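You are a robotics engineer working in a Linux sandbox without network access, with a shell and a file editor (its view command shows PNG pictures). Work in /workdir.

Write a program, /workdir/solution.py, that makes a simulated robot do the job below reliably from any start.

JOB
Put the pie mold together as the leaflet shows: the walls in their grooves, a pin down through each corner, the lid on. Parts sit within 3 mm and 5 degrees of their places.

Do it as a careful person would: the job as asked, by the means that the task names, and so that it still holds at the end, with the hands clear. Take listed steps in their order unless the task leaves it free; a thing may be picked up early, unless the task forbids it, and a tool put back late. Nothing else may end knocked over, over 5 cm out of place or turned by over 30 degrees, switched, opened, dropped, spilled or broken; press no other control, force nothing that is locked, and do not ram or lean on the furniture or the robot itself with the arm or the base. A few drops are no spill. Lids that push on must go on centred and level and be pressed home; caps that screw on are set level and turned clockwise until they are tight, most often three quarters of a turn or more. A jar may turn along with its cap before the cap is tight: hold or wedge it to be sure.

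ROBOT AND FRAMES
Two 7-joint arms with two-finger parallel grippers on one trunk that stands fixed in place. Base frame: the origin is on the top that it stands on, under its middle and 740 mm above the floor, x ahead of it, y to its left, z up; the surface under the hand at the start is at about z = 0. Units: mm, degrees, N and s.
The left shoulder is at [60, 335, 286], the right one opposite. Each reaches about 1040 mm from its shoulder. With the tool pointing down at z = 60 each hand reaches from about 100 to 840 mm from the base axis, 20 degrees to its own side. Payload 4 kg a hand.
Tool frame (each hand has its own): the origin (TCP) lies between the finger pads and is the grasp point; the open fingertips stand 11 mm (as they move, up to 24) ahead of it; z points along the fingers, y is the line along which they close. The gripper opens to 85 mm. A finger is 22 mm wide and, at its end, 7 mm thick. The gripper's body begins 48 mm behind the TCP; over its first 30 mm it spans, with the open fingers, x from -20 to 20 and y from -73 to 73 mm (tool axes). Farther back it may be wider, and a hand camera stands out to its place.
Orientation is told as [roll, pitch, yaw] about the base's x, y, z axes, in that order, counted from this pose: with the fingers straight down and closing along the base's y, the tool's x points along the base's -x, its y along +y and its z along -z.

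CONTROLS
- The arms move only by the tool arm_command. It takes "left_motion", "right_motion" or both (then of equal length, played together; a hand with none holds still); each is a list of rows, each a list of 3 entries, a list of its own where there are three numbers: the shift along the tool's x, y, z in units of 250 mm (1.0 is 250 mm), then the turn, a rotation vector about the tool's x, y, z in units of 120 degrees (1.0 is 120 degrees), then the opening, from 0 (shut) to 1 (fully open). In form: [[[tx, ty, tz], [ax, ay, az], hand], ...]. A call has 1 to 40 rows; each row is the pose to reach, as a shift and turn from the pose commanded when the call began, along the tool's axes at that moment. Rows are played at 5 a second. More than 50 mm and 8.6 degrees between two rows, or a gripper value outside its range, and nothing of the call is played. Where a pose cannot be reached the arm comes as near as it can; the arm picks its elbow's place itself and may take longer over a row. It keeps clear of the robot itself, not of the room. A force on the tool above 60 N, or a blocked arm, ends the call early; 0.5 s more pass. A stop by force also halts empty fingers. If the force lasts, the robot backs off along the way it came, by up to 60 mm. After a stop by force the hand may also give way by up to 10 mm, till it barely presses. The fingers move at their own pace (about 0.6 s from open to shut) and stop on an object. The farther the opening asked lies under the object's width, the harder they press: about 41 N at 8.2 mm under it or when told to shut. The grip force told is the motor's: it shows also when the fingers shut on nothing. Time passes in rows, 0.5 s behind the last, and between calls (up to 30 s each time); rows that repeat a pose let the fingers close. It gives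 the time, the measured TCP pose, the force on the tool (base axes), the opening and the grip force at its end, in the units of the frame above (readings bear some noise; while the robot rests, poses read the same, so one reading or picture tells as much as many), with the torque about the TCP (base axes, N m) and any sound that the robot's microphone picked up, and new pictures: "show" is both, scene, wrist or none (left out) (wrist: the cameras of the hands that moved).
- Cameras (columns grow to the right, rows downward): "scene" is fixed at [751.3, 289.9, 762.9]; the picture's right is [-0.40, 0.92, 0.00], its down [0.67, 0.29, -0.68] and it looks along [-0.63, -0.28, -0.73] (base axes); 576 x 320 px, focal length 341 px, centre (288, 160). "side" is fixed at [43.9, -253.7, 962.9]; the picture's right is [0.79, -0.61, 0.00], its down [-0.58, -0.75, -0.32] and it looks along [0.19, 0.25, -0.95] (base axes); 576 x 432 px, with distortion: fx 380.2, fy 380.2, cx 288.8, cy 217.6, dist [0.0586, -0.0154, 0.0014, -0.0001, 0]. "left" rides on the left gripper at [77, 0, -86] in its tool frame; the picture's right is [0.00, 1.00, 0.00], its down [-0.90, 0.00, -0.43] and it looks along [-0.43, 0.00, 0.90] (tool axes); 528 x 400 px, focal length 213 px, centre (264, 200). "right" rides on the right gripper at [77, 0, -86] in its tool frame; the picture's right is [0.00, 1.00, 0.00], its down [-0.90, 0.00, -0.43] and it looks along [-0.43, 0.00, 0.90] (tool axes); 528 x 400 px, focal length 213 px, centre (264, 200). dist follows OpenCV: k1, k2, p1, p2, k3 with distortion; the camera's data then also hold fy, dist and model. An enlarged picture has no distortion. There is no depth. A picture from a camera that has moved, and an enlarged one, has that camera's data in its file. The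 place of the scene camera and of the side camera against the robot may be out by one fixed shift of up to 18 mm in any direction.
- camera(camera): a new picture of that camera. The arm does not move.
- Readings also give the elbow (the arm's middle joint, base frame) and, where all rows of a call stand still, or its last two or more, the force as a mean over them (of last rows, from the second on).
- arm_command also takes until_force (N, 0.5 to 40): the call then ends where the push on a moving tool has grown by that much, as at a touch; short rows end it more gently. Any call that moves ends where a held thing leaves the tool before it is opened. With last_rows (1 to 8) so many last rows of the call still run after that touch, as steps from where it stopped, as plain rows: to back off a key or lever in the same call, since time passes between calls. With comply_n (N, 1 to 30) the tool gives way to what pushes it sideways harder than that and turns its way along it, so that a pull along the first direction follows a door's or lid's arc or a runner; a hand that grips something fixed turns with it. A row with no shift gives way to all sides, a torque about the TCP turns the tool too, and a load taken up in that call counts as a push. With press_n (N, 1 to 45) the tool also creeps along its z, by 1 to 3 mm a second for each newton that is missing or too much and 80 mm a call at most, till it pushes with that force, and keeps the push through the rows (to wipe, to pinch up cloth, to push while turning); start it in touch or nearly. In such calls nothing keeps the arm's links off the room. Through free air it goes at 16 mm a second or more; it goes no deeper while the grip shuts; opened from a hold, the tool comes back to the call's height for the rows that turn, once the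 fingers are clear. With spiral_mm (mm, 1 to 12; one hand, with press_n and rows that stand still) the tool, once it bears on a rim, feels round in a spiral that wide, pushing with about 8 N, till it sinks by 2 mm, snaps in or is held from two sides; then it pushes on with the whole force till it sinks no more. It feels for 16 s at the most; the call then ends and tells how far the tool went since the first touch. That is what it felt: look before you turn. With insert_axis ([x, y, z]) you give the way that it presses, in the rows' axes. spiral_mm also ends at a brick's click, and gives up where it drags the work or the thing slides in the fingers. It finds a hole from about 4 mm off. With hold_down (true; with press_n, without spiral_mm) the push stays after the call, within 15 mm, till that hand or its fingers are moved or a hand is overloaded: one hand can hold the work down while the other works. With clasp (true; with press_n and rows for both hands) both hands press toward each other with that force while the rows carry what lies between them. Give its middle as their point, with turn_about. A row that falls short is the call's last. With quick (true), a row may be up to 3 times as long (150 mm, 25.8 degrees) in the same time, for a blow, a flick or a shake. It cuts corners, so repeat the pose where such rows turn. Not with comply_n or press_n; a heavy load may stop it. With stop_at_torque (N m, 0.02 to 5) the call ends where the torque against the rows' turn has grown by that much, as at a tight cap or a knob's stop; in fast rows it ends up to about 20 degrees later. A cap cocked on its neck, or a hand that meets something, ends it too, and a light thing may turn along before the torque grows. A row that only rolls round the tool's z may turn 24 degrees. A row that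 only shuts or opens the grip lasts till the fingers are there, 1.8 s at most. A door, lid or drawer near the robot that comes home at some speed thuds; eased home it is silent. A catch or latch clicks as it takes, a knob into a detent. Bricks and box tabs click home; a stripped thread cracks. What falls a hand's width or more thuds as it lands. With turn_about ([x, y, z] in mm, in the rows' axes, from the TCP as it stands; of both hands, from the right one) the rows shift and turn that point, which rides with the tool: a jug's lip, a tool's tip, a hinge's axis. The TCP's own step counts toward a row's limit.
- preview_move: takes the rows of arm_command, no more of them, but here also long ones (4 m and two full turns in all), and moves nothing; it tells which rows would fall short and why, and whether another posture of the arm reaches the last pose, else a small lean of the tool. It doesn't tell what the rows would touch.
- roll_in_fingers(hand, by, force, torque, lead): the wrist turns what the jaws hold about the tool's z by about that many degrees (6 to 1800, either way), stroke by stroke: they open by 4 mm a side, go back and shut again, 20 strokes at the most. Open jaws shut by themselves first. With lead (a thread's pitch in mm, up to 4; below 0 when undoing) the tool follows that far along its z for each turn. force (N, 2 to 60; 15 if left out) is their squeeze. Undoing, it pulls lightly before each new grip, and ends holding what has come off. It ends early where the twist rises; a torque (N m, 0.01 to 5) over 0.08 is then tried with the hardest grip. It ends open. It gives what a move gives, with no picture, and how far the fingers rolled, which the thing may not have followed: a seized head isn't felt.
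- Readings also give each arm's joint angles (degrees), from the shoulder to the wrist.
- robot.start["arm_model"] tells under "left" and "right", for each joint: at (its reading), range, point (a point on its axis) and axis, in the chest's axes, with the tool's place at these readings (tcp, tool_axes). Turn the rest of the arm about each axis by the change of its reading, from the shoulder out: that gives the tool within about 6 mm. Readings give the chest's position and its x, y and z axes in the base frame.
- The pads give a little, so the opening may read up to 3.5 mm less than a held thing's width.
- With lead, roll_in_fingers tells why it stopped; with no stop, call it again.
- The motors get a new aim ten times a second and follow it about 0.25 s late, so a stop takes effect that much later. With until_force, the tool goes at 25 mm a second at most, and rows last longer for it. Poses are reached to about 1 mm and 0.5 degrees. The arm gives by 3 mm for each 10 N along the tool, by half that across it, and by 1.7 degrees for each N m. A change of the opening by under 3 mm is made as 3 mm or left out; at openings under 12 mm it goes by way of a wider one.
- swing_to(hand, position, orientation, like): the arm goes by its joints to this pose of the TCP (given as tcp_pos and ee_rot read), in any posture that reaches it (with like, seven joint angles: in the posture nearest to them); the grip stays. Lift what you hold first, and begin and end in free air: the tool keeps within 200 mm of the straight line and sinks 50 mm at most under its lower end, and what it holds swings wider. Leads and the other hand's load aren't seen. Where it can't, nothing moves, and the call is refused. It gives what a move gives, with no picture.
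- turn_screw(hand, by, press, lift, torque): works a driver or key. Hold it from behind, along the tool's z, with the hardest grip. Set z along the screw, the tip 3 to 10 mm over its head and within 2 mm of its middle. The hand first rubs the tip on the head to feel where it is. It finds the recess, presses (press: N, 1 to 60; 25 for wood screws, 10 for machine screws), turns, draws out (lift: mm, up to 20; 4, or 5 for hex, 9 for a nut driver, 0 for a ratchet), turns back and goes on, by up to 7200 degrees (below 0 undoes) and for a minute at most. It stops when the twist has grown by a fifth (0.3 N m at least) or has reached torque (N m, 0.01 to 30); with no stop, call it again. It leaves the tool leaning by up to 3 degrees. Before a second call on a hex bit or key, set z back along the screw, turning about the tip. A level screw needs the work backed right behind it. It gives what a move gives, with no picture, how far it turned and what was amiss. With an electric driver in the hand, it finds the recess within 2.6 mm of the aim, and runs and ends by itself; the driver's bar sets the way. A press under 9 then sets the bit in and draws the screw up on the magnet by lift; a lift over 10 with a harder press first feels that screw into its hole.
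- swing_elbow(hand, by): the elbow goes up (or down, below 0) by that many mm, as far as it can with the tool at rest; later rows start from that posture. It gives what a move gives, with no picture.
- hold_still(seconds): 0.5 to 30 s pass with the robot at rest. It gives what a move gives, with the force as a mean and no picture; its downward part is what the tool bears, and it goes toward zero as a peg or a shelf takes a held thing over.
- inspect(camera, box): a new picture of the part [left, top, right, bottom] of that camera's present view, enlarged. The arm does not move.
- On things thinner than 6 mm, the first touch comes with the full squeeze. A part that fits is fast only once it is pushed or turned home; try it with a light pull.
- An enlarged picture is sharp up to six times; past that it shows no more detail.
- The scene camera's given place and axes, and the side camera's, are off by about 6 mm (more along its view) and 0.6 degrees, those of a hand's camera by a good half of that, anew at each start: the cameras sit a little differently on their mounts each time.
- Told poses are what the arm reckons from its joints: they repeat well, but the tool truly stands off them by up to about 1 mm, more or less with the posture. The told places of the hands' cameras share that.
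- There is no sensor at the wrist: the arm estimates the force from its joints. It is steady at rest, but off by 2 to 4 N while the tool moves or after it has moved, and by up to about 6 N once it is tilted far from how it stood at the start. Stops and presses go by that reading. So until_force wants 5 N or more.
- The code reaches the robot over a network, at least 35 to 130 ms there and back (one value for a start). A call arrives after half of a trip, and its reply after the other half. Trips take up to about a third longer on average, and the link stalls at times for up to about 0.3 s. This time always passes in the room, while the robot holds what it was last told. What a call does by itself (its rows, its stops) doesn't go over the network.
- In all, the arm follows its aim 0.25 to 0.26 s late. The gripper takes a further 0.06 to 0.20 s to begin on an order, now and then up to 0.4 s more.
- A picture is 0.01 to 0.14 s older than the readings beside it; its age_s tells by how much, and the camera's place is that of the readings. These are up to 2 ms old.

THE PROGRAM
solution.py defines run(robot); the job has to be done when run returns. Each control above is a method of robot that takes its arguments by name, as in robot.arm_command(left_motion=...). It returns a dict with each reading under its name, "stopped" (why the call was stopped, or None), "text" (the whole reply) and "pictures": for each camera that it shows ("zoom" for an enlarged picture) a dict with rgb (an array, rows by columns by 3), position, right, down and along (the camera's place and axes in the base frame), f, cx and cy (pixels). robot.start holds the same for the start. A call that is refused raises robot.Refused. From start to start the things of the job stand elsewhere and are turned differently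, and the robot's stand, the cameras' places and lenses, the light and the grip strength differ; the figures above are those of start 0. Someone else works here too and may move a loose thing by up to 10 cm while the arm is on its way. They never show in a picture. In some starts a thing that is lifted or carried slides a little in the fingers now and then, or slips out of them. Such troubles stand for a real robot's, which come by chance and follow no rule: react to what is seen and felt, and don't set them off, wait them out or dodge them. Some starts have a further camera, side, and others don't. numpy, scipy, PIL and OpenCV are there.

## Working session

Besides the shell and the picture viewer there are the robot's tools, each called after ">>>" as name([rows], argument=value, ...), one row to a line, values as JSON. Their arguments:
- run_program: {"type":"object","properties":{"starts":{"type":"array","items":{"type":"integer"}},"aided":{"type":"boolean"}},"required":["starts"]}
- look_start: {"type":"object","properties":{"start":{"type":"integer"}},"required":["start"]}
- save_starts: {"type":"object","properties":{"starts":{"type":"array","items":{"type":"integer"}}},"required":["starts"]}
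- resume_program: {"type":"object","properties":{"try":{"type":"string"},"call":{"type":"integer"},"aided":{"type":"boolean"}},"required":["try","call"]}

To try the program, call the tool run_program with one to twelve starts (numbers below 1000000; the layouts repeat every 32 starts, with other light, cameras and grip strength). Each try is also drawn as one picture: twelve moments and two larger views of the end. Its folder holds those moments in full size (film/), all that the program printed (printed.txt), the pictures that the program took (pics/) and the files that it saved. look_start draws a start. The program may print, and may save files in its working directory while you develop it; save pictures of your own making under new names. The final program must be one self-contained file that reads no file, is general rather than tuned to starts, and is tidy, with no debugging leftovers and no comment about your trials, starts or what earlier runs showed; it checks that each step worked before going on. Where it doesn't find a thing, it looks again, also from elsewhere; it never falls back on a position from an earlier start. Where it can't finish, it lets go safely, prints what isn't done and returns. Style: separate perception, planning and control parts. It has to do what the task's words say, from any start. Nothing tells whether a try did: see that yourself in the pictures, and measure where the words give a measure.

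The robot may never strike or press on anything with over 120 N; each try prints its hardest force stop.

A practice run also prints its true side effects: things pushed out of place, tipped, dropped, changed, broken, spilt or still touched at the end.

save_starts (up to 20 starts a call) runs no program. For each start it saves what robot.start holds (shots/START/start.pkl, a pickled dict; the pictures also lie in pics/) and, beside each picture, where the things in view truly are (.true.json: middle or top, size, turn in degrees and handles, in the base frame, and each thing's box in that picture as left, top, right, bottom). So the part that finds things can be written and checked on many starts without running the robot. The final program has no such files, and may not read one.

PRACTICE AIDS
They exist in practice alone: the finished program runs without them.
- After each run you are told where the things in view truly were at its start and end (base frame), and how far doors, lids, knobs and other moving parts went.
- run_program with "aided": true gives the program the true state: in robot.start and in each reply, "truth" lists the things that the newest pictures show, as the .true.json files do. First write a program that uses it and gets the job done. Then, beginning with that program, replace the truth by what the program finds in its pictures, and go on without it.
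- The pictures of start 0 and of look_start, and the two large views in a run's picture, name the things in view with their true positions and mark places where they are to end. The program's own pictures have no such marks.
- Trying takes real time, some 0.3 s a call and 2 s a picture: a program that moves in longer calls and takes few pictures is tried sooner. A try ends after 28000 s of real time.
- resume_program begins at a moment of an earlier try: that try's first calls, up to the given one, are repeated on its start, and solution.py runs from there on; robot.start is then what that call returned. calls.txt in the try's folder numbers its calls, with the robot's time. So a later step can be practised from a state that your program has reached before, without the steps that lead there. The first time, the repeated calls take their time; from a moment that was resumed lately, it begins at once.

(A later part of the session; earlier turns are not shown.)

```bash
cd /workdir; cat src/70_job.py
```

```text
# ======================================================================================
# The job
# ======================================================================================

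SURVEY_HEIGHT = 430.0
NEAR_STATIONS = [((190, -200), (230, -250)), ((190, -10), (270, -50)), ((440, -10), (290, -50)), ((440, -230), (250, -250)),
                 ((440, 130), (290, 130)), ((440, 380), (290, 380)), ((230, 370), (320, 380)), ((190, 130), (290, 150))]
FAR_STATIONS = [((600, -40), (640, 30)), ((740, 10), (700, 60)), ((700, 170), (700, 80)), ((560, 220), (620, 100))]

# The stops of a part on its way in: how far outward of its place and how far above it. A short wall comes
# down outside the long walls' knuckles and then slides in between them, so that their roundness guides it.
APPROACHES = {LONG_WALL: ((-12, 96), (-12, 20)), LID: ((0, 47), (0, 28), (0, 15)),
              SHORT_WALL: ((17, 96), (17, 58), (17, 34), (3.2, 34), (3.2, 16))}
LEAST_BITE = {LONG_WALL: 14, SHORT_WALL: 14, PIN: 0, LID: 0}
MOST_IDLE_ROUNDS = 32


class Job:
    def __init__(self, robot):
        self.robot = robot  # DEV
        self.troubles = (Setback, robot.Refused, ValueError)
        self.arms = [Arm(robot, "right"), Arm(robot, "left")]
        self.table = Table([arm.chain.root for arm in self.arms])
        self.failed, self.surveys = [], 0

    def room(self):
        return Room(self.table.obstacles(), self.failed)

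    def room_round(self, part):
        """The room without a loose part, and without what it rests on, which the fingers feel for."""
        return Room(self.table.obstacles(part), self.failed, part.bottom + 2)

    @property
    def arm_at_work(self):
        return min(self.arms, key=lambda arm: arm.parked)

    def other(self, arm):
        return self.arms[arm is self.arms[0]]

    def travel(self, arm, goal):
        """Takes one arm somewhere, with the other out of its way."""
        self.other(arm).park(self.room())
        arm.travel(goal, self.room())

    # ---------------------------------------------------------------------------- looking

    def go_and_see(self, arm, eyes, points):
        """Brings the camera to one of the eyes; tells whether that worked."""
        for _ in range(3):
            tool = plan_viewpoint(arm, eyes, points, self.room()) if eyes else None
            if tool is None:
                break
            if not arm.load and arm.grip < FULL_OPENING:
                arm.set_grip(FULL_OPENING)
            try:
                self.travel(arm, tool)
                return True
            except NoRoute:
                eyes = [eye for eye in eyes if np.linalg.norm(eye - (tool @ arm.camera)[:3, 3]) > 70]
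        return False

    def tour(self, stations):
        """Views from the stations; each survey shifts them another way, to see what was hidden before."""
        views, shift = [], 30 * min(self.surveys, 1) * turn(Z, 137 * self.surveys)[:, 0]
        for arm in sorted(self.arms, key=lambda arm: arm.parked):
            for eye, middle in stations:
                ring = [[*middle, 30] + 150 * turn(Z, yaw)[:, 0] for yaw in range(0, 360, 30)]
                eyes = [np.array([*eye, SURVEY_HEIGHT]) + share * shift for share in (1, 0)]
                if (eye[1] > 50) == (arm.side > 0) and self.go_and_see(arm, eyes, ring):
                    views += arm.look_round()
        return views

    def survey(self):
        """Looks over the table, further out too if something is missing, and finds everything anew."""
        table, views = self.table, []
        for arm in self.arms:
            arm.park(self.room())
        for stations in (NEAR_STATIONS, FAR_STATIONS):
            more = self.tour(stations)
            views += more
            if more and self.find_all(views):
                break
        self.surveys += 1
        dump("survey", views, self)  # DEV
        if not table.base:
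            raise Setback("the mold's base is not in sight")

    def find_all(self, views):
        """Finds the things in views of the table, and looks closely at what is on the base. Tells whether nothing is missing."""
        table, held = self.table, [arm.load for arm in self.arms if arm.load]
        if not table.leaflet:
            table.find_leaflet(views)
        table.search_mold(views)
        if not table.base:
            return False
        table.take_stock(views, held)
        if table.placed and not self.inspect_mold(self.arm_at_work):
            table.take_stock(views, held)
        for part in table.in_the_way():
            if not self.examine(self.arm_at_work, part):
                table.dismiss(part)
        table.adopt()
        return not any(table.missing(shape, held) for shape in NAMES)

    def look_from_sides(self, arm, points, across, reach=120):
        """Views of the points from two opposite sides, along the direction across; by the other arm, if this one gets none."""
        views, middle = [], np.mean(points, 0)
        for looker in (arm, self.other(arm)):
            for side in (1, -1):
                eyes = [middle + share * reach * side * turn(Z, bearing) @ across + 220 * Z
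                        for share in (1, 0.5) for bearing in (0, 35, -35, 70, -70)]
                if self.go_and_see(looker, eyes, points):
                    views += looker.look_at(points, margin=20)
            if views:
                break
        return views

    def examine(self, arm, part):
        """Looks closely at a part, from other sides too if need be, and fits it anew. Gives the views, or None if it is not there."""
        along = unit((part.pose[:3, 0] if part.shape is not PIN else part.centre - arm.chain.root) * [1, 1, 0])
        views = []
        for across, reach in ((np.cross(along, Z), 120), (along, 50)):
            views += self.look_from_sides(arm, part.corners, across, reach)
            if views and self.table.refresh(part, views):
                return views
        return None

    def inspect_mold(self, arm):
        """Checks that the placed parts sit in their places; those that do not count as loose. Tells whether it saw them all."""
        table, seen = self.table, True
        points = np.vstack([body.corners for body in table.mold])
        views = self.look_from_sides(arm, points, table.base.pose[:3, :3] @ unit([1, 1.5, 0]))
        snap("inspect", views, table.mold, table.bodies())  # DEV
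        for place in table.check_mold(views):
            part = table.placed[place]
            there = self.examine(arm, part) is not None
            if not there or not table.sits_in(place, part):
                print(f"a {NAMES[place.shape]} does not sit in its place")
                del table.placed[place]
                table.loose += [part] if there else []
            seen &= there
        table.unseat()
        return seen

    def sight_load(self, arm, views, steady=False):
        """Notes how the load sits in the fingers; gives it where it is."""
        arm.load.pose = arm.grasp.clamped(arm.load)
        load = fit_load(arm.carried, arm.pose @ arm.grasp.pads, views, self.table.bodies(), () if steady else arm.slides)
        arm.load.pose = inverse(arm.pose) @ load.pose
        log("   load", descr(load), twist_between(arm.grasp.pads, arm.load.pose @ arm.grasp.tool @ arm.grasp.pads).round(1))  # DEV
        return load

    def sight_mold(self, arm, views, spread):
        match = self.table.locate_mold(views, [arm.carried], spread, 0.6)
        log("   mold %.2f" % match, descr(self.table.base))  # DEV
        snap("sight", views, [arm.carried, *self.table.mold], self.table.bodies())  # DEV
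        if match < 0.3:
            raise Setback("the mold is not where it was")

    def sight(self, arm, place, spread=0.4, steady=False):
        """Sees the load and the mold in the same pictures."""
        views = arm.look_at(np.vstack([arm.carried.corners, self.table.base.corners]), self.near_end(arm, place))
        self.sight_load(arm, views, steady)
        self.sight_mold(arm, views, spread)
        log("   rel", twist_between(place.pose, inverse(self.table.base.pose) @ arm.carried.pose).round(2))  # DEV

    def near_end(self, arm, place):
        """The part of the load that lies toward the camera, as it is now and in its place."""
        cloud = arm.load.cloud
        local = arm.load.shape.cloud[cloud[:, 0] > cloud[:, 0].max() - 50]
        return np.vstack([apply(arm.carried.pose, local), apply(self.table.nearest_goal(place, arm.carried), local)])

    # ---------------------------------------------------------------------------- taking

    def grip(self, arm, part, grasp):
        """Closes in on a part from just over it and takes hold."""
        tool = part.pose @ grasp.entry
        advance = fingertip(grasp.width) - fingertip(grasp.opening)
        arm.settle(backed_off(tool, 26), (0.6, 0.4))
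        grazing = lowest(backed_off(tool, -2), grasp.width) < max(BOARD_TOP, part.bottom) + 6
        if arm.feel(backed_off(tool, -advance - 1) if grazing else tool, 2.0 if grazing else 4.0):
            short = -apply(inverse(tool), arm.pose[:3, 3])[2]
            if not grazing or short + advance > 9:
                raise Setback(f"the fingers met something at a {NAMES[part.shape]}")
            tool = backed_off(tool, max(short + advance + 0.2, 0))
        arm.move(tool)
        arm.set_grip(0)
        log("  grip", arm.name, arm.opening, arm.force)  # DEV
        if not -4 < arm.opening - grasp.width < 2.5 or arm.opening < 0.8:
            arm.set_grip(grasp.opening)
            raise Setback(f"the fingers missed a {NAMES[part.shape]}")
        arm.load = Body(part.shape, grasp.clamped(Body(part.shape, inverse(arm.pose) @ part.pose)))
        arm.grasp, arm.misses = grasp, 0

    def pick(self, arm, part, grasp, views):
        self.failed.append(part.pose @ grasp.entry)
        self.travel(arm, backed_off(part.pose @ grasp.entry, 95))
        above = arm.look_at(part.corners, margin=20)
        guesses = [Body(part.shape, part.pose @ pose(along * X)) for along in ((0,) if part.shape is PIN else (0, -10, 10))]
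        check = max((polish(guess, above, self.table.bodies(part), rough_belief(guess, 0.5), 0.7) for guess in guesses), key=lambda fit: fit.match)
        log("  hover", descr(check))  # DEV
        snap("hover", above, [check], self.table.bodies(part))  # DEV
        if check.match < 0.3 or np.linalg.norm(check.centre - part.centre) > 5:
            raise Setback(f"a {NAMES[part.shape]} has moved")
        polish(part, views + above, self.table.bodies(part), rough_belief(part, 0.4), 0.6)
        log("  final", descr(part))  # DEV
        arm.set_grip(grasp.opening)
        self.grip(arm, part, grasp)
        self.failed.pop()
        self.table.loose.remove(part)
        if part.shape is PIN:
            self.sight_load(arm, arm.look_at(arm.carried.corners), steady=True)
        arm.move(shifted(arm.aim, 32 * Z), 8.0)

    def loosen(self, part):
        """For a part that the fingers cannot take as it lies: slides it clear, or has the mold round it taken apart."""
        way = plan_drag(part, self.arms, self.room_round(part), self.table)
        if way:
            _, arm, tool, shift = way
            log("drag", descr(part), arm.name, shift.round(), tool[:3, 3].round(), tool[:3, 2].round(2))  # DEV
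            self.failed.append(tool)
            self.travel(arm, backed_off(tool, 95))
            arm.set_grip(0)
            if not arm.feel(backed_off(tool, 12), 5.0) and arm.feel(backed_off(tool, -12), 1.5, 8.0):
                arm.wipe(shift)
                part.pose = shifted(part.pose, shift)
            arm.withdraw()
        elif self.table.placed and part in self.table.in_the_way():
            self.table.give_up_places()
        else:
            self.table.phantoms.append(part)
            raise Setback(f"a {NAMES[part.shape]} cannot be taken")

    def fetch(self):
        """Picks up a part that is wanted, from the top down. Gives the arm that holds it, or None if it only prepared for that."""
        table = self.table

        def plan(part):
            return plan_pick(part, table.goals(part.shape) if part.shape is table.due else [], self.arms, self.room_round(part))

        def reluctance(part):
            return 60 * max(SURE_MATCH[part.shape] - part.match, 0) - part.centre[2] * (part in table.in_the_way())

        plans = [(plan(part) or (200, self.arm_at_work, None), part) for part in table.wanted()]
        if not plans:
            table.phantoms = []
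            raise Setback(f"no {NAMES[table.due]} is in sight")
        (cost, arm, _), part = min(plans, key=lambda option: option[0][0] + reluctance(option[1]))
        log("fit", descr(part), arm.name, "%.1f" % cost)  # DEV
        views = self.examine(arm, part)
        if not views:
            table.dismiss(part)
            raise Setback(f"a {NAMES[part.shape]} is not where it seemed")
        table.adopt()
        if part not in table.loose:
            return None
        way = plan(part)
        if not way:
            self.loosen(part)
            return None
        self.pick(way[1], part, way[2], views)
        return way[1]

    def hand_over(self, giver):
        """Passes a wall that was lying to the other hand, which takes it by its upper edge. Gives the arm that then holds it."""
        taker, shape = self.other(giver), giver.load.shape
        way = giver.misses < 2 and plan_meeting(shape, giver, giver.grasp, taker, self.table.goals(shape), self.room())
        if not way:
            return giver
        _, meeting, take = way
        giver.misses += 1
        self.travel(giver, meeting @ inverse(giver.load.pose))
        wall = self.sight_load(giver, giver.look_at(giver.carried.corners))
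        taker.set_grip(take.opening)
        taker.travel(backed_off(wall.pose @ take.tool, 90), Room([*self.table.obstacles(), giver.hand, wall]))
        views = taker.look_at(wall.corners)
        polish(wall, views, [giver.hand], Belief(wall.pose, (2, 2, 2, 1, 1, 1), pose(wall.centre)), 0.6)
        log("  taker sees", descr(wall), twist_between(giver.carried.pose, wall.pose).round(1))  # DEV
        snap("taker", views, [wall], [giver.hand])  # DEV
        self.grip(taker, wall, take)
        giver.load = None
        giver.set_grip(FULL_OPENING)
        giver.move(backed_off(giver.aim, 90), 20.0)
        return taker

    # ---------------------------------------------------------------------------- putting

    def over_mouth(self, arm, mouth, yaw, height):
        """The tool's pose with the held pin upright and its point at a height over a bore's mouth."""
        return pose(mouth.pose[:3, 3] + height * Z, turn(Z, yaw)) @ inverse(arm.load.pose)

    def sight_point(self, arm, mouth, yaw):
        """Brings a held pin high over a bore and notes where its point is."""
        self.travel(arm, self.over_mouth(arm, mouth, yaw, 50))
        views = arm.look_at(arm.carried.corners, arm.carried.pose[None, :3, 3])
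        pin = self.sight_load(arm, views[:1])
        fit_point(pin, arm.pose @ arm.grasp.pads, views[1])
        snap("point", views, [pin], [])  # DEV
        arm.load.pose = inverse(arm.pose) @ pin.pose

    def thread_pin(self, arm, mouth, yaw, depths):
        """Lowers a pin into a bore, by way of the depths. Tells whether it reached the last of them."""
        arm.settle(self.over_mouth(arm, mouth, yaw, 50), (1, 0.3))
        if arm.feel(self.over_mouth(arm, mouth, yaw, 14), 4.0, 8.0):
            return False
        views = arm.look_at(arm.carried.corners, mouth.corners)
        pin = fit_load(arm.carried, arm.pose @ arm.grasp.pads, views[:1], self.table.bodies(), arm.slides)
        if np.linalg.norm(pin.centre - arm.carried.centre) > 2.5 or not fit_mouth(mouth, views[1], [arm.carried]):
            log("   slid or no bore", pin.centre - arm.carried.centre)  # DEV
            return False
        snap("bore", views, [arm.carried, mouth], [])  # DEV
        arm.settle(self.over_mouth(arm, mouth, yaw, 6), (0.25, 0.15))
        *stages, goal = (self.over_mouth(arm, mouth, yaw, -depth) for depth in depths)
        if not all(map(arm.peck, stages)):
            return False
        arm.feel(shifted(goal, -3.5 * Z), 1.5, 8.0)
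        return (arm.pose - goal)[2, 3] < 5

    def insert_pin(self, arm, place, spin):
        """Lowers a pin through the two knuckles of a corner. Tells whether it went home."""
        yaw = heading(self.table.goal(place, spin)[:3, 0])
        self.sight_point(arm, self.table.mouth(place), yaw)
        self.sight_mold(arm, arm.look_at(np.vstack([body.corners for body in self.table.mold])), 1.0)
        return self.thread_pin(arm, self.table.mouth(place), yaw, (10, 32, PIN_SHAFT))

    def stow_pin(self, arm):
        """Stands the held pin in a free socket. Tells whether that worked."""
        spots = list(itertools.product(self.table.free_sockets(), range(0, 360, 30)))
        best = plan_delivery(arm, [pose(socket.pose[:3, 3], turn(Z, yaw)) for socket, yaw in spots], self.room()) if spots else None
        if best is None:
            return False
        socket, yaw = spots[best]
        mouth = Body(SOCKET_MOUTH, pose((*socket.pose[:2, 3], BOARD_TOP + SOCKET_DEPTH)))
        self.sight_point(arm, mouth, yaw)
        if not self.thread_pin(arm, mouth, yaw, (10, SOCKET_DEPTH)):
            self.table.sockets.remove(socket)
            self.table.fixtures.append(socket)
            raise Setback("a corner pin does not go into a socket")
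        self.table.loose.append(self.let_go(arm))
        return True

    def stand_on_rim(self, arm, tool):
        """Stands a wall beside its groove, which levels it in the fingers and tells how high it is held."""
        slid = -arm.slides[0]
        arm.feel(shifted(tool, -(12 + slid) * Z), 1.5, 9.0)
        goal, wall = tool @ arm.load.pose, arm.carried.pose
        pitch = goal[:3, 1] * (twist_between(wall, goal)[3:] @ goal[:3, 1])
        wall = twisted_about(wall, np.concatenate([np.zeros(3), pitch]), (arm.pose @ arm.grasp.pads)[:3, 3])
        rise = goal[2, 3] - wall[2, 3]
        log("   rim: pitch %.1f rise %.1f" % (pitch @ goal[:3, 1], rise))  # DEV
        if rise < -9:
            return False
        arm.load.pose = inverse(arm.pose) @ shifted(wall, rise * Z)
        arm.aim = arm.pose
        arm.move(shifted(arm.aim, 3 * Z))
        return rise < 4 + slid

    def insert(self, arm, place, spin):
        """Lowers the load into its place, looking at both on the way. Tells whether it went home."""
        def tool(outward, height):
            return self.table.target(place, spin) @ pose((0, outward, height)) @ inverse(arm.load.pose)

        stops = APPROACHES[place.shape]
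        self.travel(arm, tool(*stops[0]))
        self.sight(arm, place, 1.0)
        if arm.bite < LEAST_BITE[place.shape]:
            return False
        for stop, onward in zip(stops, stops[1:]):
            arm.settle(tool(*stop))
            if arm.feel(tool(*onward), 4.0 if onward[1] < stop[1] else 1.5, 8.0):
                return False
            self.sight(arm, place)
        arm.settle(tool(*stops[-1]))
        if place.shape in WALLS:
            rim = BOARD_TOP - GROOVE_FLOOR
            if not self.stand_on_rim(arm, tool(stops[-1][0], rim)):
                return False
            arm.settle(tool(0, rim + 3))
            self.sight(arm, place, steady=True)
            arm.settle(tool(0, rim + 2.5))
        left = arm.ease_down(tool(0, 0))
        log("   left %.1f" % left)  # DEV
        return left < 2

    def let_go(self, arm):
        """Opens the fingers and takes the hand away. Gives the part as it was left."""
        arm.check_load()
        arm.aim = arm.pose
        part, arm.load = arm.carried, None
        part.match = SURE_MATCH[part.shape]
        arm.set_grip(arm.grasp.release)
        arm.move(backed_off(arm.aim, 35), 10.0)
        arm.rise(CRUISE + 30)
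        return part

    def set_down(self, arm):
        """Stands the load on a bare spot of the table; a pin goes into a socket if there is one."""
        if arm.load.shape is PIN and not arm.grasp.flat and self.stow_pin(arm):
            return
        rest = plan_rest(arm, self.arms, self.table)
        if rest is None:
            raise Setback(f"there is no room to put a {NAMES[arm.load.shape]} down")
        log("  set down at", rest[:3, 3].round(), heading(rest[:3, 0]))  # DEV
        self.travel(arm, shifted(rest @ inverse(arm.load.pose), CRUISE * Z))
        self.sight_load(arm, arm.look_at(arm.carried.corners))
        tool = rest @ inverse(arm.load.pose)
        arm.settle(shifted(tool, CRUISE * Z), (1, 0.4))
        if not arm.feel(shifted(tool, 14 * Z), 5.0):
            arm.feel(shifted(tool, -5 * Z), 1.0, 8.0)
            arm.aim = arm.pose
        if arm.pose[2, 3] > tool[2, 3] + BOARD_TOP + 4:
            raise Setback("something lies on the spot that seemed bare")
        self.table.loose.append(self.let_go(arm))

    def lower(self, arm):
        """Lets the load down on whatever is under it."""
        arm.feel(shifted(arm.aim, -(lowest(arm.aim, arm.opening, arm.load) + 4) * Z), 4.0, 8.0)
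        self.table.loose.append(self.let_go(arm))

    def deliver(self, arm):
        """Puts the load in its place; or down, if it is not its turn or it has to be taken anew."""
        keep(self)  # DEV
        table, shape = self.table, arm.load.shape
        ways, goals = [(place, spin) for place in table.open_places(shape) for spin in place.turns], table.goals(shape)
        ready = shape is table.due and not table.in_the_way() and not arm.grasp.flat
        while ready and arm.misses < 4 and arm.bite >= LEAST_BITE[shape]:
            best = plan_delivery(arm, goals, self.room())
            if best is None:
                break
            self.failed.append(goals[best] @ inverse(arm.load.pose))
            arm.misses += 1
            if (self.insert_pin if shape is PIN else self.insert)(arm, *ways[best]):
                self.failed.pop()
                table.placed[ways[best][0]] = self.let_go(arm)
                if not self.inspect_mold(arm):
                    raise Setback("a part of the mold has gone from its place")
                return
            arm.withdraw()
            if arm.misses % 2 == 0 or not arm.load:
                raise Setback(f"a {NAMES[shape]} does not go in")
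        self.set_down(arm)

    # ---------------------------------------------------------------------------- the steps

    def step(self):
        keep(self)  # DEV
        arm = next((arm for arm in self.arms if arm.load), None) or self.fetch()
        if arm:
            self.deliver(self.hand_over(arm) if arm.grasp.flat and arm.load.shape in WALLS else arm)

    def work(self):
        """Fits part after part; after a setback it draws back and looks anew. Gives up when the mold has long ceased to grow."""
        record, idle_rounds, fresh = 0, 0, False
        fresh = bool(RESUME)  # DEV
        while idle_rounds < MOST_IDLE_ROUNDS and (self.table.due or not fresh):
            try:
                if not fresh:
                    for arm in sorted(self.arms, key=lambda arm: bool(arm.load)):
                        arm.withdraw()
                    self.survey()
                if self.table.due:
                    self.step()
                fresh = True
            except self.troubles as setback:
                print("setback:", setback)
                log("SETBACK", setback, __import__("traceback").format_exc() if isinstance(setback, ValueError) else "")  # DEV
                fresh = False
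            idle_rounds = 0 if len(self.table.placed) > record else idle_rounds + (1 if fresh else 2)
            record = max(record, len(self.table.placed))

    def finish(self):
        """Leaves both hands empty and clear, and says what is not done."""
        for arm, get_rid_of_load in itertools.product(self.arms, (self.set_down, self.lower)):
            try:
                arm.withdraw()
                if arm.load:
                    get_rid_of_load(arm)
            except self.troubles as setback:
                print("setback:", setback)
        undone = [NAMES[place.shape] for place in PLACES if place not in self.table.placed]
        print("not in place: " + ", ".join(undone) if undone else "the pie mold is together")


def run(robot):
    dev_start(robot)  # DEV
    job = Job(robot)
    if dev_restore(job): return  # DEV
    for arm in job.arms:
        arm.calibrate()
    job.work()
    job.finish()
```

```bash
cd /workdir; cat src/00_head.py src/45_table.py src/50_arm.py src/60_control.py
```

```text
"""Puts the pie mold together: long walls, short walls, four corner pins, then the lid."""

import functools
import itertools

import cv2
import numpy as np
from scipy.spatial.transform import Rotation


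# ======================================================================================
# Perception: what is known of the things on the table
# ======================================================================================

TABLE_REGION = np.array([(-25.0, -500), (880, 620)])
LEAST_MATCH = {LEAFLET: 0.4, BASE: 0.3, LID: 0.45, LONG_WALL: 0.33, SHORT_WALL: 0.33, PIN: 0.43}
CLOSE_MATCH = {LID: 0.54, LONG_WALL: 0.38, SHORT_WALL: 0.38, PIN: 0.43}


class Table:
    """The mold's base, the parts that are in their places on it, the loose parts, and the obstacles."""

    def __init__(self, arm_roots):
        self.fixtures = [Body(ARM_FOOT, pose(root)) for root in arm_roots] + [Body(TRUNK, np.eye(4))]
        self.leaflet, self.base, self.clutter = None, None, None
        self.sockets, self.loose, self.phantoms, self.placed = [], [], [], {}

    @property
    def mold(self):
        return [self.base, *self.placed.values()] if self.base else []

    @property
    def due(self):
        """The kind of part whose turn it is, or None once all are in place."""
        return next((place.shape for place in PLACES if place not in self.placed), None)

    def bodies(self, *left_out):
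        stand = [self.leaflet, Body(EASEL, level(self.leaflet.pose))] if self.leaflet else []
        return [body for body in (*self.fixtures, *stand, *self.sockets, *self.mold, *self.loose) if body not in left_out]

    def obstacles(self, *left_out):
        """The bodies, and a screen behind the leaflet, where the table ends and furniture may stand."""
        return self.bodies(*left_out) + ([Body(BACKDROP, level(self.leaflet.pose))] if self.leaflet else [])

    def goal(self, place, spin=0.0):
        return self.base.pose @ place.pose @ pose(axes=turn(Z, spin))

    def target(self, place, spin):
        """The goal with the base taken to be level: a lean that the pictures seem to show is an error of the fit."""
        return shifted(level(self.base.pose), self.base.pose[2, 3] * Z) @ inverse(self.base.pose) @ self.goal(place, spin)

    def nearest_goal(self, place, part):
        return min((self.goal(place, spin) for spin in place.turns), key=lambda goal: gap(goal, part.pose)[1])

    def mouth(self, place):
        """Where a pin enters the upper knuckle on its way to this place, given how the short wall truly stands."""
        wall = next(self.placed[earlier] for earlier in place.footing if earlier.shape is SHORT_WALL)
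        tops = apply(wall.pose, SHORT_WALL.knuckle_top * [[1, 1, 1], [-1, 1, 1]])
        top = min(tops, key=lambda top: np.linalg.norm(top - self.goal(place)[:3, 3]))
        return Body(KNUCKLE_MOUTH, pose((*top[:2], GROOVE_FLOOR + SHORT_WALL.knuckle_top[2])))

    def open_places(self, shape):
        return [place for place in PLACES if place.shape is shape and place not in self.placed]

    def goals(self, shape):
        return [self.goal(place, spin) for place in self.open_places(shape) for spin in place.turns]

    def missing(self, shape, held=()):
        return max(0, len(self.open_places(shape)) - sum(part.shape is shape for part in (*self.loose, *held)))

    def in_the_way(self):
        """The loose parts that lie where the mold is to grow."""
        return [part for part in self.loose if Body(MOLD_ROOM, self.base.pose).clearance(part.cloud) < 4]

    def wanted(self):
        """The loose parts to take next: those in the mold's way, else those whose turn it is; but first what lies on them."""
        parts = self.in_the_way() or [part for part in self.loose if part.shape is self.due]
        covers = [other for other in self.loose if any(lies_on(other, part) for part in parts)]
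        return [part for part in parts if not any(lies_on(other, part) for other in covers)] or covers

    def roughness(self, part):
        """How much of the table under the part showed edges in the last survey; infinite where the table may have ended."""
        low, high = part.shape.bounds + [[-6], [6]]
        spread = np.stack(np.meshgrid(*(np.arange(a, b + 3, 4.0) for a, b in zip(low, high))), -1).reshape(-1, 3)
        x, y = np.round((apply(part.pose, spread)[:, :2] - TABLE_REGION[0]) / Relief.CELL).astype(int).T
        inside = min(x.min(), y.min()) >= 0 and x.max() < self.clutter.shape[1] and y.max() < self.clutter.shape[0]
        return self.clutter[y, x].mean() if inside else np.inf

    def free_sockets(self):
        return [socket for socket in self.sockets if all(socket.clearance(part.cloud) > -4 for part in self.loose)]

    # ---------------------------------------------------------------------------- the mold

    def locate_mold(self, views, others=(), spread=1.0, finest=1.0):
        """Fits the base with all that is on it. Gives how well they match."""
        others = [*self.bodies(), *others]
        for place, part in self.placed.items():
            part.pose = self.nearest_goal(place, part)
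        belief = rough_belief(self.base, spread)
        shake_into_place(self.mold, views, belief, np.geomspace(3.5 * spread, 1.2 * finest, 7), others)
        adjust(self.mold, views, belief, finest * np.array([1.5, 1.2, 1]), others)
        adjust([self.base], views, Belief(self.base.pose, (0.5, 0.5, 0.5, 0.1, 0.1, 0.3)), [finest] * 3, others)
        for part in self.placed.values():
            play = Belief(part.pose, (0.7, 0.7, 0.4, 0.7, 0.4, 0.4), part.pose)
            adjust([part], views, play, finest * np.array([1.5, 1.2, 1, 1, 1]), others)
        return edge_match(views, self.mold, 1.2 * finest, others)[0]

    def search_mold(self, views):
        """Looks all over the table for the base with what is on it."""
        shape = assembly(self.placed) if self.placed else BASE
        found = search(shape, views, TABLE_REGION, self.bodies(*self.mold), hints=self.mold and [Body(shape, self.base.pose)])
        log("  search mold", [(body.match, body.centre) for body in found])  # DEV
        if found and found[0].match > LEAST_MATCH[BASE]:
            place = found[0].pose
            if self.base and gap(place, self.base.pose)[1] > 90:
                place = place @ pose(axes=turn(Z, 180))
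            for part in self.placed.values():
                part.pose = place @ inverse(self.base.pose) @ part.pose
            self.base = Body(BASE, place)

    def sits_in(self, place, part):
        """Whether the part is where it belongs. Pins, and what later parts hold in place, are given more slack."""
        goal = Body(part.shape, self.nearest_goal(place, part))
        offset = part.centre - goal.centre
        rise = max(abs(offset[2]), 0 if part.shape is PIN else (part.corners - goal.corners)[:, 2].max())
        slack = 1.5 * (part.shape is PIN or any(place in later.footing for later in self.placed))
        log("  sits", descr(part), offset.round(1), round(rise, 1))  # DEV
        return np.linalg.norm(offset[:2]) < 3 + slack and rise < 2.6 + slack and part.lean < 8

    def unseat(self):
        """Counts the placed parts that lack their footing as loose."""
        for place in PLACES:
            if place in self.placed and not all(earlier in self.placed for earlier in place.footing):
                self.loose.append(self.placed.pop(place))

    def adopt(self):
        """Counts the loose parts on the base as placed, if all of them turn out to sit in their places."""
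        parts, placed = self.in_the_way(), dict(self.placed)
        for place, part in itertools.product(PLACES, parts):
            free = place not in placed and all(earlier in placed for earlier in place.footing)
            near = part.shape is place.shape and gap(self.nearest_goal(place, part), part.pose)[0] < 8
            if free and near and part.match > CLOSE_MATCH[part.shape] and self.sits_in(place, part):
                placed[place] = part
        if len(placed) == len(self.placed) + len(parts):
            self.placed, self.loose = placed, [part for part in self.loose if part not in parts]

    def give_up_places(self):
        """Counts all placed parts as loose, so that they are taken off again."""
        self.placed, self.loose = {}, [*self.loose, *self.placed.values()]

    def check_mold(self, views):
        """Fits each placed part on its own. Gives the places that are in doubt; a seated pin vouches for its two walls.

        Each shot is first brought into line with the mold, so that the arm's own errors drop out.
        """
        shots = {}
        for view in views:
            shots.setdefault(view.shot, []).append(view)
        for shot, own in shots.items():
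            before = self.base.pose
            self.locate_mold(own, spread=0.6, finest=0.7)
            for earlier in itertools.takewhile(lambda other: other is not shot, shots):
                earlier.pose = self.base.pose @ inverse(before) @ earlier.pose
        for place, part in self.placed.items():
            goal = Body(part.shape, self.nearest_goal(place, part))
            polish(part, views, self.bodies(), Belief(goal.pose, (1.5, 1.5, 2.5, 2, 2, 1), pose(goal.centre)), 0.7)
            if part.shape is PIN:
                part.match = min(part.match, shows_brass(views, part, self.bodies(part)))
        sure = [place for place, part in self.placed.items() if self.sits_in(place, part) and part.match >= CLOSE_MATCH[part.shape]]
        pinned = [wall for place in sure if place.shape is PIN for wall in place.footing]
        return [place for place in self.placed if place not in sure + pinned]

    # ---------------------------------------------------------------------------- the loose parts

    def find_leaflet(self, views):
        found = search(LEAFLET, views, TABLE_REGION, self.bodies())
        self.leaflet = found[0] if found and found[0].match > LEAST_MATCH[LEAFLET] else None

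    def take_stock(self, views, held):
        """Finds the loose parts anew in views of the whole table, the sure ones first."""
        hints = [*self.loose, Body(LID, self.goal(PLACES[-1]))]
        self.sockets, self.loose = self.free_sockets(), []
        for least, shape in itertools.product((SURE_MATCH, LEAST_MATCH), (LID, PIN, LONG_WALL, SHORT_WALL)):
            if self.missing(shape, held):
                found = search(shape, views, TABLE_REGION, self.bodies(), self.missing(shape, held), hints, self.phantoms)
                log("  find", [descr(body) for body in found])  # DEV
                self.loose += [body for body in found if body.match > least[shape]]
                self.note_sockets()
        edges = Relief(views, TABLE_REGION, self.bodies()).level(1).max(0) > 20
        things = (np.vstack([body.corners[:, :2] for body in self.bodies()]) - TABLE_REGION[0]) / Relief.CELL
        between = cv2.fillConvexPoly(np.zeros(edges.shape, np.uint8), cv2.convexHull(things.astype(np.int32)), 1)
        self.clutter = np.where(between, edges, np.inf)

    def note_sockets(self):
        """A pin that stands upright at a board's height stands in a socket."""
        self.sockets = self.free_sockets()
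        for pin in self.loose:
            if pin.shape is PIN and pin.lean < 10 and abs(pin.pose[2, 3] - BOARD_TOP) < 3:
                self.sockets.append(Body(SOCKET, pose(apply(pin.pose, SOCKET_DEPTH * Z) - SOCKET_DEPTH * Z)))

    def refresh(self, part, views, finest=0.7):
        """Fits a loose part to close views. Tells whether it is still there."""
        others = self.bodies(part)
        best = right_way_round(polish(Body(part.shape, part.pose), views, others, finest=finest), views, others, finest)
        if part.shape is PIN:
            best.match = shows_brass(views, best, others)
        log("  refresh", descr(best))  # DEV
        snap("refresh", views, [best], others)  # DEV
        if best.match > CLOSE_MATCH[part.shape]:
            part.pose, part.match = best.pose, best.match
        return best.match > CLOSE_MATCH[part.shape]

    def dismiss(self, part):
        """Notes that a loose part is not where it seemed."""
        self.sockets = self.free_sockets()
        self.loose.remove(part)
        self.note_sockets()
        self.phantoms.append(part)
# ======================================================================================
# Planning: the arms' kinematics
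# ======================================================================================

class Chain:
    """One arm's joints."""

    def __init__(self, model, chest):
        self.at, self.limits = np.array(model["at"]), np.array(model["range"])
        self.points = apply(chest, model["point"])
        self.axes = unit(np.array(model["axis"]) @ chest[:3, :3].T)
        self.tool = chest @ pose(model["tcp"], Rotation.from_matrix(np.array(model["tool_axes"]).T).as_matrix())
        self.root = self.points[0] * [1, 1, 0]

    def forward(self, joints):
        """For rows of joint angles: the tool's place and axes, and each joint's point and axis."""
        axes, shift = np.tile(np.eye(3), (len(joints), 1, 1)), np.zeros((len(joints), 3))
        points, directions = [], []
        for point, axis, angle in zip(self.points, self.axes, np.radians(joints - self.at).T):
            points.append(axes @ point + shift)
            directions.append(axes @ axis)
            cross = cross_matrix(axis)
            axes = axes @ (np.eye(3) + np.sin(angle)[:, None, None] * cross + (1 - np.cos(angle))[:, None, None] * (cross @ cross))
            shift = points[-1] - axes @ point
        return axes @ self.tool[:3, 3] + shift, axes @ self.tool[:3, :3], np.stack(points, 1), np.stack(directions, 1)

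    def solve(self, targets, joints, rounds=25):
        """Joint angles that reach each target from a first guess each, and whether they do."""
        targets, joints = np.asarray(targets), np.array(joints, float)
        for _ in range(rounds):
            place, axes, points, directions = self.forward(joints)
            spin = Rotation.from_matrix(targets[:, :3, :3] @ axes.transpose(0, 2, 1)).as_rotvec()
            error = np.hstack([(targets[:, :3, 3] - place) / 300, spin])
            jacobian = np.concatenate([np.cross(directions, place[:, None] - points) / 300, directions], 2)
            square = jacobian.transpose(0, 2, 1) @ jacobian + 0.002 * np.eye(6)
            step = np.degrees(jacobian @ np.linalg.solve(square, error[..., None]))[..., 0]
            joints += step / np.maximum(1, np.abs(step).max(1, keepdims=True) / 30)
        return joints, np.abs(error).max(1) < 0.003

    def strain(self, joints):
        """How awkward postures are; infinite outside the joints' ranges."""
        margin = np.minimum(joints - self.limits[:, 0], self.limits[:, 1] - joints)
        cost = (np.maximum(0, 1 - margin / [30, 20, 30, 12, 30, 15, 50]) ** 2).sum(-1) * 3
        cost += (joints[..., 0] / 150) ** 2 + (joints[..., 2] / 90) ** 2 + (joints[..., 4] / 120) ** 2
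< truncated lines 263-269 >
...= (targets[:, :3, 3] - WRIST_BACK * targets[:, :3, 2] - self.root) * [1, 1, 0]
        seeds = np.tile([0.0, 25, 0, 90, 0, 65, 0], (len(targets), 1))
        seeds[:, 0] = np.degrees(np.arctan2(reaches[:, 1], reaches[:, 0])) * self.axes[0, 2]
        roll = np.einsum("ni,nij->nj", targets[:, :3, 0], self.forward(seeds)[1])
        seeds[:, 6] = np.degrees(np.arctan2(roll[:, 1], roll[:, 0])) * np.sign(self.axes[6] @ self.tool[:3, 2])
        joints, reached = self.solve(targets, seeds)
        joints = (joints + 180) % 360 - 180
        share = np.clip(-(reaches @ self.root) / (reaches ** 2).sum(1), 0, 1)
        past_trunk = np.linalg.norm(self.root + share[:, None] * reaches, axis=1) > 85
        return joints, np.where(reached & past_trunk, self.strain(joints), np.inf)

    def poses(self, joints):
        return [pose(place, axes) for place, axes in zip(*self.forward(np.atleast_2d(joints))[:2])]
# ======================================================================================
# Control: moving one arm and its camera
# ======================================================================================

PARKED_JOINTS = np.array([0.0, 0, 0, 38, 0, 108, 0])


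class Setback(Exception):
    """A step did not work out; the job looks again and tries anew."""


class NoRoute(Setback):
    """An arm cannot get to a pose, and has not set out for it."""


class Arm:
    """One arm: what it was last told, what it last read, and what it holds."""

    def __init__(self, robot, name):
        self.robot, self.name, self.reading = robot, name, robot.start
        chest = pose(robot.start["chest position"], Rotation.from_matrix(np.array(robot.start["chest axes"]).T).as_matrix())
        self.chain = Chain(robot.start["arm_model"][name], chest)
        self.side = np.sign(self.chain.root[1])
        self.aim, self.grip, self.parked = self.pose, FULL_OPENING, False
        self.load, self.grasp, self.misses = None, None, 0
        picture = robot.start["pictures"][name]
        self.focal, self.middle = picture["f"], np.array([picture["cx"], picture["cy"]])
        self.frame = np.array(picture["rgb"].shape[1::-1])
        self.camera = inverse(self.pose) @ View.told_pose(picture)

    @property
    def pose(self):
        axes = Rotation.from_euler("xyz", self.reading[self.name + "_ee_rot"], degrees=True).as_matrix()
        return pose(self.reading[self.name + "_tcp_pos"], axes @ TOOL_DOWN)

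    @property
    def opening(self):
        return max(self.reading[self.name + "_opening"], 0.0)

    @property
    def force(self):
        return np.array(self.reading[self.name + "_wrist_force"])

    @property
    def joints(self):
        return np.array(self.reading[self.name + "_joint angles"])

    @property
    def hand(self):
        return Body(hand_shape(round(self.opening)), self.pose)

    @property
    def carried(self):
        """The load where it now is."""
        return Body(self.load.shape, self.pose @ self.load.pose)

    @property
    def bite(self):
        """How deep the load sits between the fingers."""
        cloud = self.load.cloud
        return fingertip(self.grasp.width) - cloud[np.abs(cloud[:, 0]) < 11, 2].min(initial=fingertip(self.grasp.width))

    @property
    def slides(self):
        """By how much the load may have slid since it was last seen, and still be in the fingers."""
        return np.arange(-max((self.load.pose @ self.grasp.tool)[2, 3], 0), max(self.bite, 1), 3.0)

    def rows(self, path):
        """Rows for a path; the turn stays continuous past half a turn."""
        rows, last = [], np.zeros(3)
        for place in path:
            local = inverse(self.aim) @ place
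            spin = Rotation.from_matrix(local[:3, :3]).as_rotvec(degrees=True)
            last = min(spin, spin - 360 * unit(spin), key=lambda option: np.linalg.norm(option - last))
            rows.append([(local[:3, 3] / 250).tolist(), (last / 120).tolist(), float(self.grip / FULL_OPENING)])
        return rows

    def can_follow(self, path):
        picked = path[::-1][::int(np.ceil(len(path) / 40))][::-1]
        try:
            reply = self.robot.preview_move(**{self.name + "_motion": self.rows(picked)})
        except self.robot.Refused as refusal:
            log("   preview refused", refusal)  # DEV
            return False
        if "fall short" in reply["text"]: log("   preview", reply["text"][:200], self.joints.round(), path[-1][:3, 3].round())  # DEV
        return "fall short" not in reply["text"]

    def follow(self, path, touching=False, **options):
        """Plays a path. Gives why it stopped early, or None."""
        while path:
            count = next((i for i, place in enumerate(path[:40]) if gap(self.aim, place)[1] > 100), min(40, len(path)))
            piece, path = path[:max(count, 1)], path[max(count, 1):]
            self.reading = self.robot.arm_command(**{self.name + "_motion": self.rows(piece)}, show="none", **options)
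            stopped = self.reading["stopped"] or ("out of reach" if "out of reach" in self.reading["text"] else None)
            if stopped:
                log("   stopped", self.name, stopped, self.pose[:3, 3], self.force)  # DEV
                self.aim = self.pose
                return stopped
            miss = twist_between(piece[-1], self.pose)
            self.aim = twisted(piece[-1], miss * (0 if touching else 1.0 if np.linalg.norm(miss[:3]) > 4 else 0.25))
        return None

    def move(self, goal, step=45.0):
        """Goes straight to the goal, through free air."""
        stopped = self.follow(straight(self.aim, goal, step))
        if stopped:
            raise Setback(f"the {self.name} arm was stopped: {stopped}")

    def feel(self, goal, step=2.0, force=10.0):
        """Creeps toward the goal. Tells whether something holds the tool back; a second, slower touch confirms it."""
        way, touched = unit(goal[:3, 3] - self.pose[:3, 3]), False
        while not touched and self.follow(straight(self.aim, goal, step), touching=True, until_force=force):
            touched = self.follow(straight(self.aim, goal, 1.0)[:10], touching=True, until_force=force)
        log("   feel", bool(touched), twist_between(goal, self.pose)[:3].round(1), self.force)  # DEV
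        self.check_load()
        return bool(touched) or (goal - self.pose)[:3, 3] @ way > 1.5

    def wiggle(self, middle, radius):
        """Circles outward and back in round a pose, level with the table."""
        radii = radius * np.interp(np.arange(28), (0, 10, 20, 27), (0.2, 1, 1, 0))
        self.follow([shifted(middle, size * turn(Z, 45 * i)[:, 0]) for i, size in enumerate(radii)], touching=True)
        log("   wiggle", twist_between(middle, self.pose)[:3].round(1), self.force)  # DEV

    def ease_down(self, goal):
        """Lowers the load to the goal, shaking it past edges that it catches on. Gives how far above it it stays."""
        def above():
            return self.pose[2, 3] - goal[2, 3]

        for radius in (0, 1.3, 2.2):
            if radius:
                self.wiggle(shifted(goal, max(above() - 2, 0) * Z), radius)
            self.feel(shifted(goal, -3.5 * Z), 1.0, 8.0)
            if above() < 1:
                break
        return above()

    def peck(self, goal):
        """Lowers a pin gently to the goal; where it lands on a rim, it lifts off and tries beside. Tells whether it got there."""
        for attempt, shift in enumerate([np.zeros(3), *(1.5 * turn(Z, yaw) @ unit(goal[:3, 1] * [1, 1, 0]) for yaw in (90, 270, 0, 180))]):
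            if attempt:
                self.move(shifted(self.aim, 4 * Z))
                self.settle(shifted(goal, shift + (self.aim - goal)[2, 3] * Z))
            self.follow(straight(self.aim, shifted(goal, shift), 0.8), touching=True, until_force=6)
            log("   peck", attempt, twist_between(goal, self.pose)[:3].round(1), self.force)  # DEV
            self.check_load()
            if (self.pose - goal)[2, 3] < 2.5:
                return True
        return False

    def wipe(self, shift, force=9.0):
        """Moves level with the table while the fingertips press on what is under them."""
        self.aim = self.pose
        down = self.aim[:3, :3].T @ -Z
        self.follow(straight(self.aim, shifted(self.aim, shift), 3.0), touching=True, press_n=force, insert_axis=down.tolist())
        log("   wipe", self.pose[:3, 3], self.force, self.reading["text"][:200])  # DEV

    def check_load(self):
        if self.load and self.opening < max(self.grasp.width - 4, 0.8):
            shape, self.load = self.load.shape, None
            raise Setback(f"a {NAMES[shape]} slipped out of the fingers")

    def settle(self, goal, tolerance=(0.3, 0.15)):
        """Goes to the goal and takes out what the arm is still off by."""
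        self.move(goal, 15.0)
        for _ in range(3):
            if (np.array(gap(self.pose, goal)) < tolerance).all():
                break
            self.aim = self.pose
            self.move(goal)

    def set_grip(self, opening):
        self.grip = float(np.clip(opening, 0, FULL_OPENING))
        self.follow([self.aim] * 5, touching=True)

    def swing(self, goal, like):
        """Goes by the joints; tells whether the arm got there."""
        angles = Rotation.from_matrix(goal[:3, :3] @ TOOL_DOWN).as_euler("xyz", degrees=True)
        try:
            self.reading = self.robot.swing_to(hand=self.name, position=goal[:3, 3].tolist(),
                                               orientation=angles.tolist(), like=like.tolist())
        except self.robot.Refused as refusal:
            log("   swing refused", self.name, refusal, self.joints.round(), like.round())  # DEV
            return False
        arrived = gap(self.pose, goal)[0] < 4 and not self.reading["stopped"]
        if not arrived: log("   swing failed", self.name, self.reading["text"][:200])  # DEV
        self.aim = goal if arrived else self.pose
        return arrived

    def rise(self, height):
        """Lifts the hand and its load straight up until all is above the height."""
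        lift = height - lowest(self.aim, self.opening, self.load)
        if lift > 1:
            self.follow(straight(self.aim, shifted(self.aim, lift * Z)))

    def withdraw(self):
        """Takes the hand, with what it still holds, up and out of whatever it is among."""
        if self.load and self.opening < max(self.grasp.width - 4, 0.8):
            self.load = None
        if not self.parked:
            self.aim = self.pose
            if not self.load and self.pose[2, 3] < 250:
                self.follow(straight(self.aim, backed_off(self.aim, 40), 10.0))
            if self.load and lowest(self.aim, self.opening, self.load) < 75:
                self.feel(shifted(self.aim, 60 * Z), 5.0, 20.0)
            self.rise(CRUISE + 30)

    def change_posture(self, goal, room):
        """Swings, high over the table, into the posture that suits the goal."""
        (posture,), _ = self.chain.postures([goal])
        if not self.parked:
            self.rise(300)
        for x, y in ((310, 200 * self.side), (330, 60 * self.side), (380, 300 * self.side)):
            tools = [tool_down((x, y, 400 if self.load else 340), yaw) for yaw in range(0, 360, 15)]
            joints, strains = self.chain.postures(tools)
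            best = np.argmin(strains + np.abs(joints[:, 6] - posture[6]) / 30)
            if room.clearance([tools[best]], self.opening, self.load) > 20 and self.swing(tools[best], joints[best]):
                self.parked = False
                return
        raise Setback(f"the {self.name} arm finds no way to its work")

    def travel(self, goal, room):
        """Goes to a goal in free air, round whatever is in the way."""
        for fresh_posture in (self.parked, True):
            if fresh_posture:
                self.change_posture(goal, room)
            for path in itertools.islice(plan_routes(self, goal, room), 4):
                if self.can_follow(path):
                    stopped = self.follow(path)
                    log("  travel", self.name, len(path), goal[:3, 3].round(), self.joints.round(), stopped or "")  # DEV
                    if stopped:
                        raise Setback(f"the {self.name} arm was stopped: {stopped}")
                    return
        raise NoRoute(f"the {self.name} arm finds no route")

    def park(self, room):
        """Folds the arm up, out of the other's way."""
        if not self.parked:
            self.rise(300)
            joints = PARKED_JOINTS + [0, 0, 0, 0, 0, 0, np.clip(self.joints[6], -90, 90)]
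            goal = self.chain.poses(joints)[0]
            if not self.swing(goal, joints):
                self.change_posture(tool_down((330, 200 * self.side, 340), 150 * self.side), room)
                if not self.swing(goal, joints):
                    raise Setback(f"the {self.name} arm cannot be folded up")
            self.parked = True

    def pixels(self, tool, points):
        """Where the points show in the camera's whole picture with the tool at a pose, and their depths."""
        local = apply(inverse(tool @ self.camera), points)
        depth = np.maximum(local[:, 2:], 30)
        return self.middle + self.focal * local[:, :2] / depth, depth

    def frame_round(self, points, margin):
        """The part of the picture that holds the points with margin (mm) round them."""
        pixels, depth = self.pixels(self.pose, points)
        pad = margin * self.focal / depth
        low, high = np.clip((pixels - pad).min(0), 0, self.frame), np.clip((pixels + pad).max(0), 0, self.frame)
        size = self.frame * np.clip(((high - low) / self.frame).max(), 1 / 5.5, 1)
        corner = np.clip((low + high - size) / 2, 0, self.frame - size)
        return [*corner, *(corner + size)]

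    def pictures(self, boxes):
        """Views of parts of the camera's picture, once the arm rests."""
        self.reading = self.robot.hold_still(seconds=0.5)
        self.check_load()
        shot = Shot(self.pose @ self.camera, [self.hand])
        return [View(self.robot.inspect(camera=self.name, box=[int(round(edge)) for edge in box])["pictures"]["zoom"], shot)
                for box in boxes]

    def look_at(self, *point_sets, margin=12.0):
        return self.pictures([self.frame_round(points, margin) for points in point_sets])

    def calibrate(self):
        """Finds how the camera sits on the hand."""
        if self.opening < FULL_OPENING - 1:
            self.set_grip(FULL_OPENING)
        lines = apply(self.pose, OPEN_FINGERS.skeleton)
        views = self.look_at(*(lines[side * OPEN_FINGERS.skeleton[:, 1] > 0] for side in (1, -1)))
        views[0].shot.hand.clear()
        self.camera = self.camera @ camera_error(views, self.pose)

    def look_round(self):
        """Views of all that the fingers leave free, and of the whole picture."""
        return self.pictures([np.tile(self.frame, 2) * box for box in ((0, 0, 0.59, 0.59), (0.41, 0, 1, 0.59), (0, 0, 1, 1))])
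```

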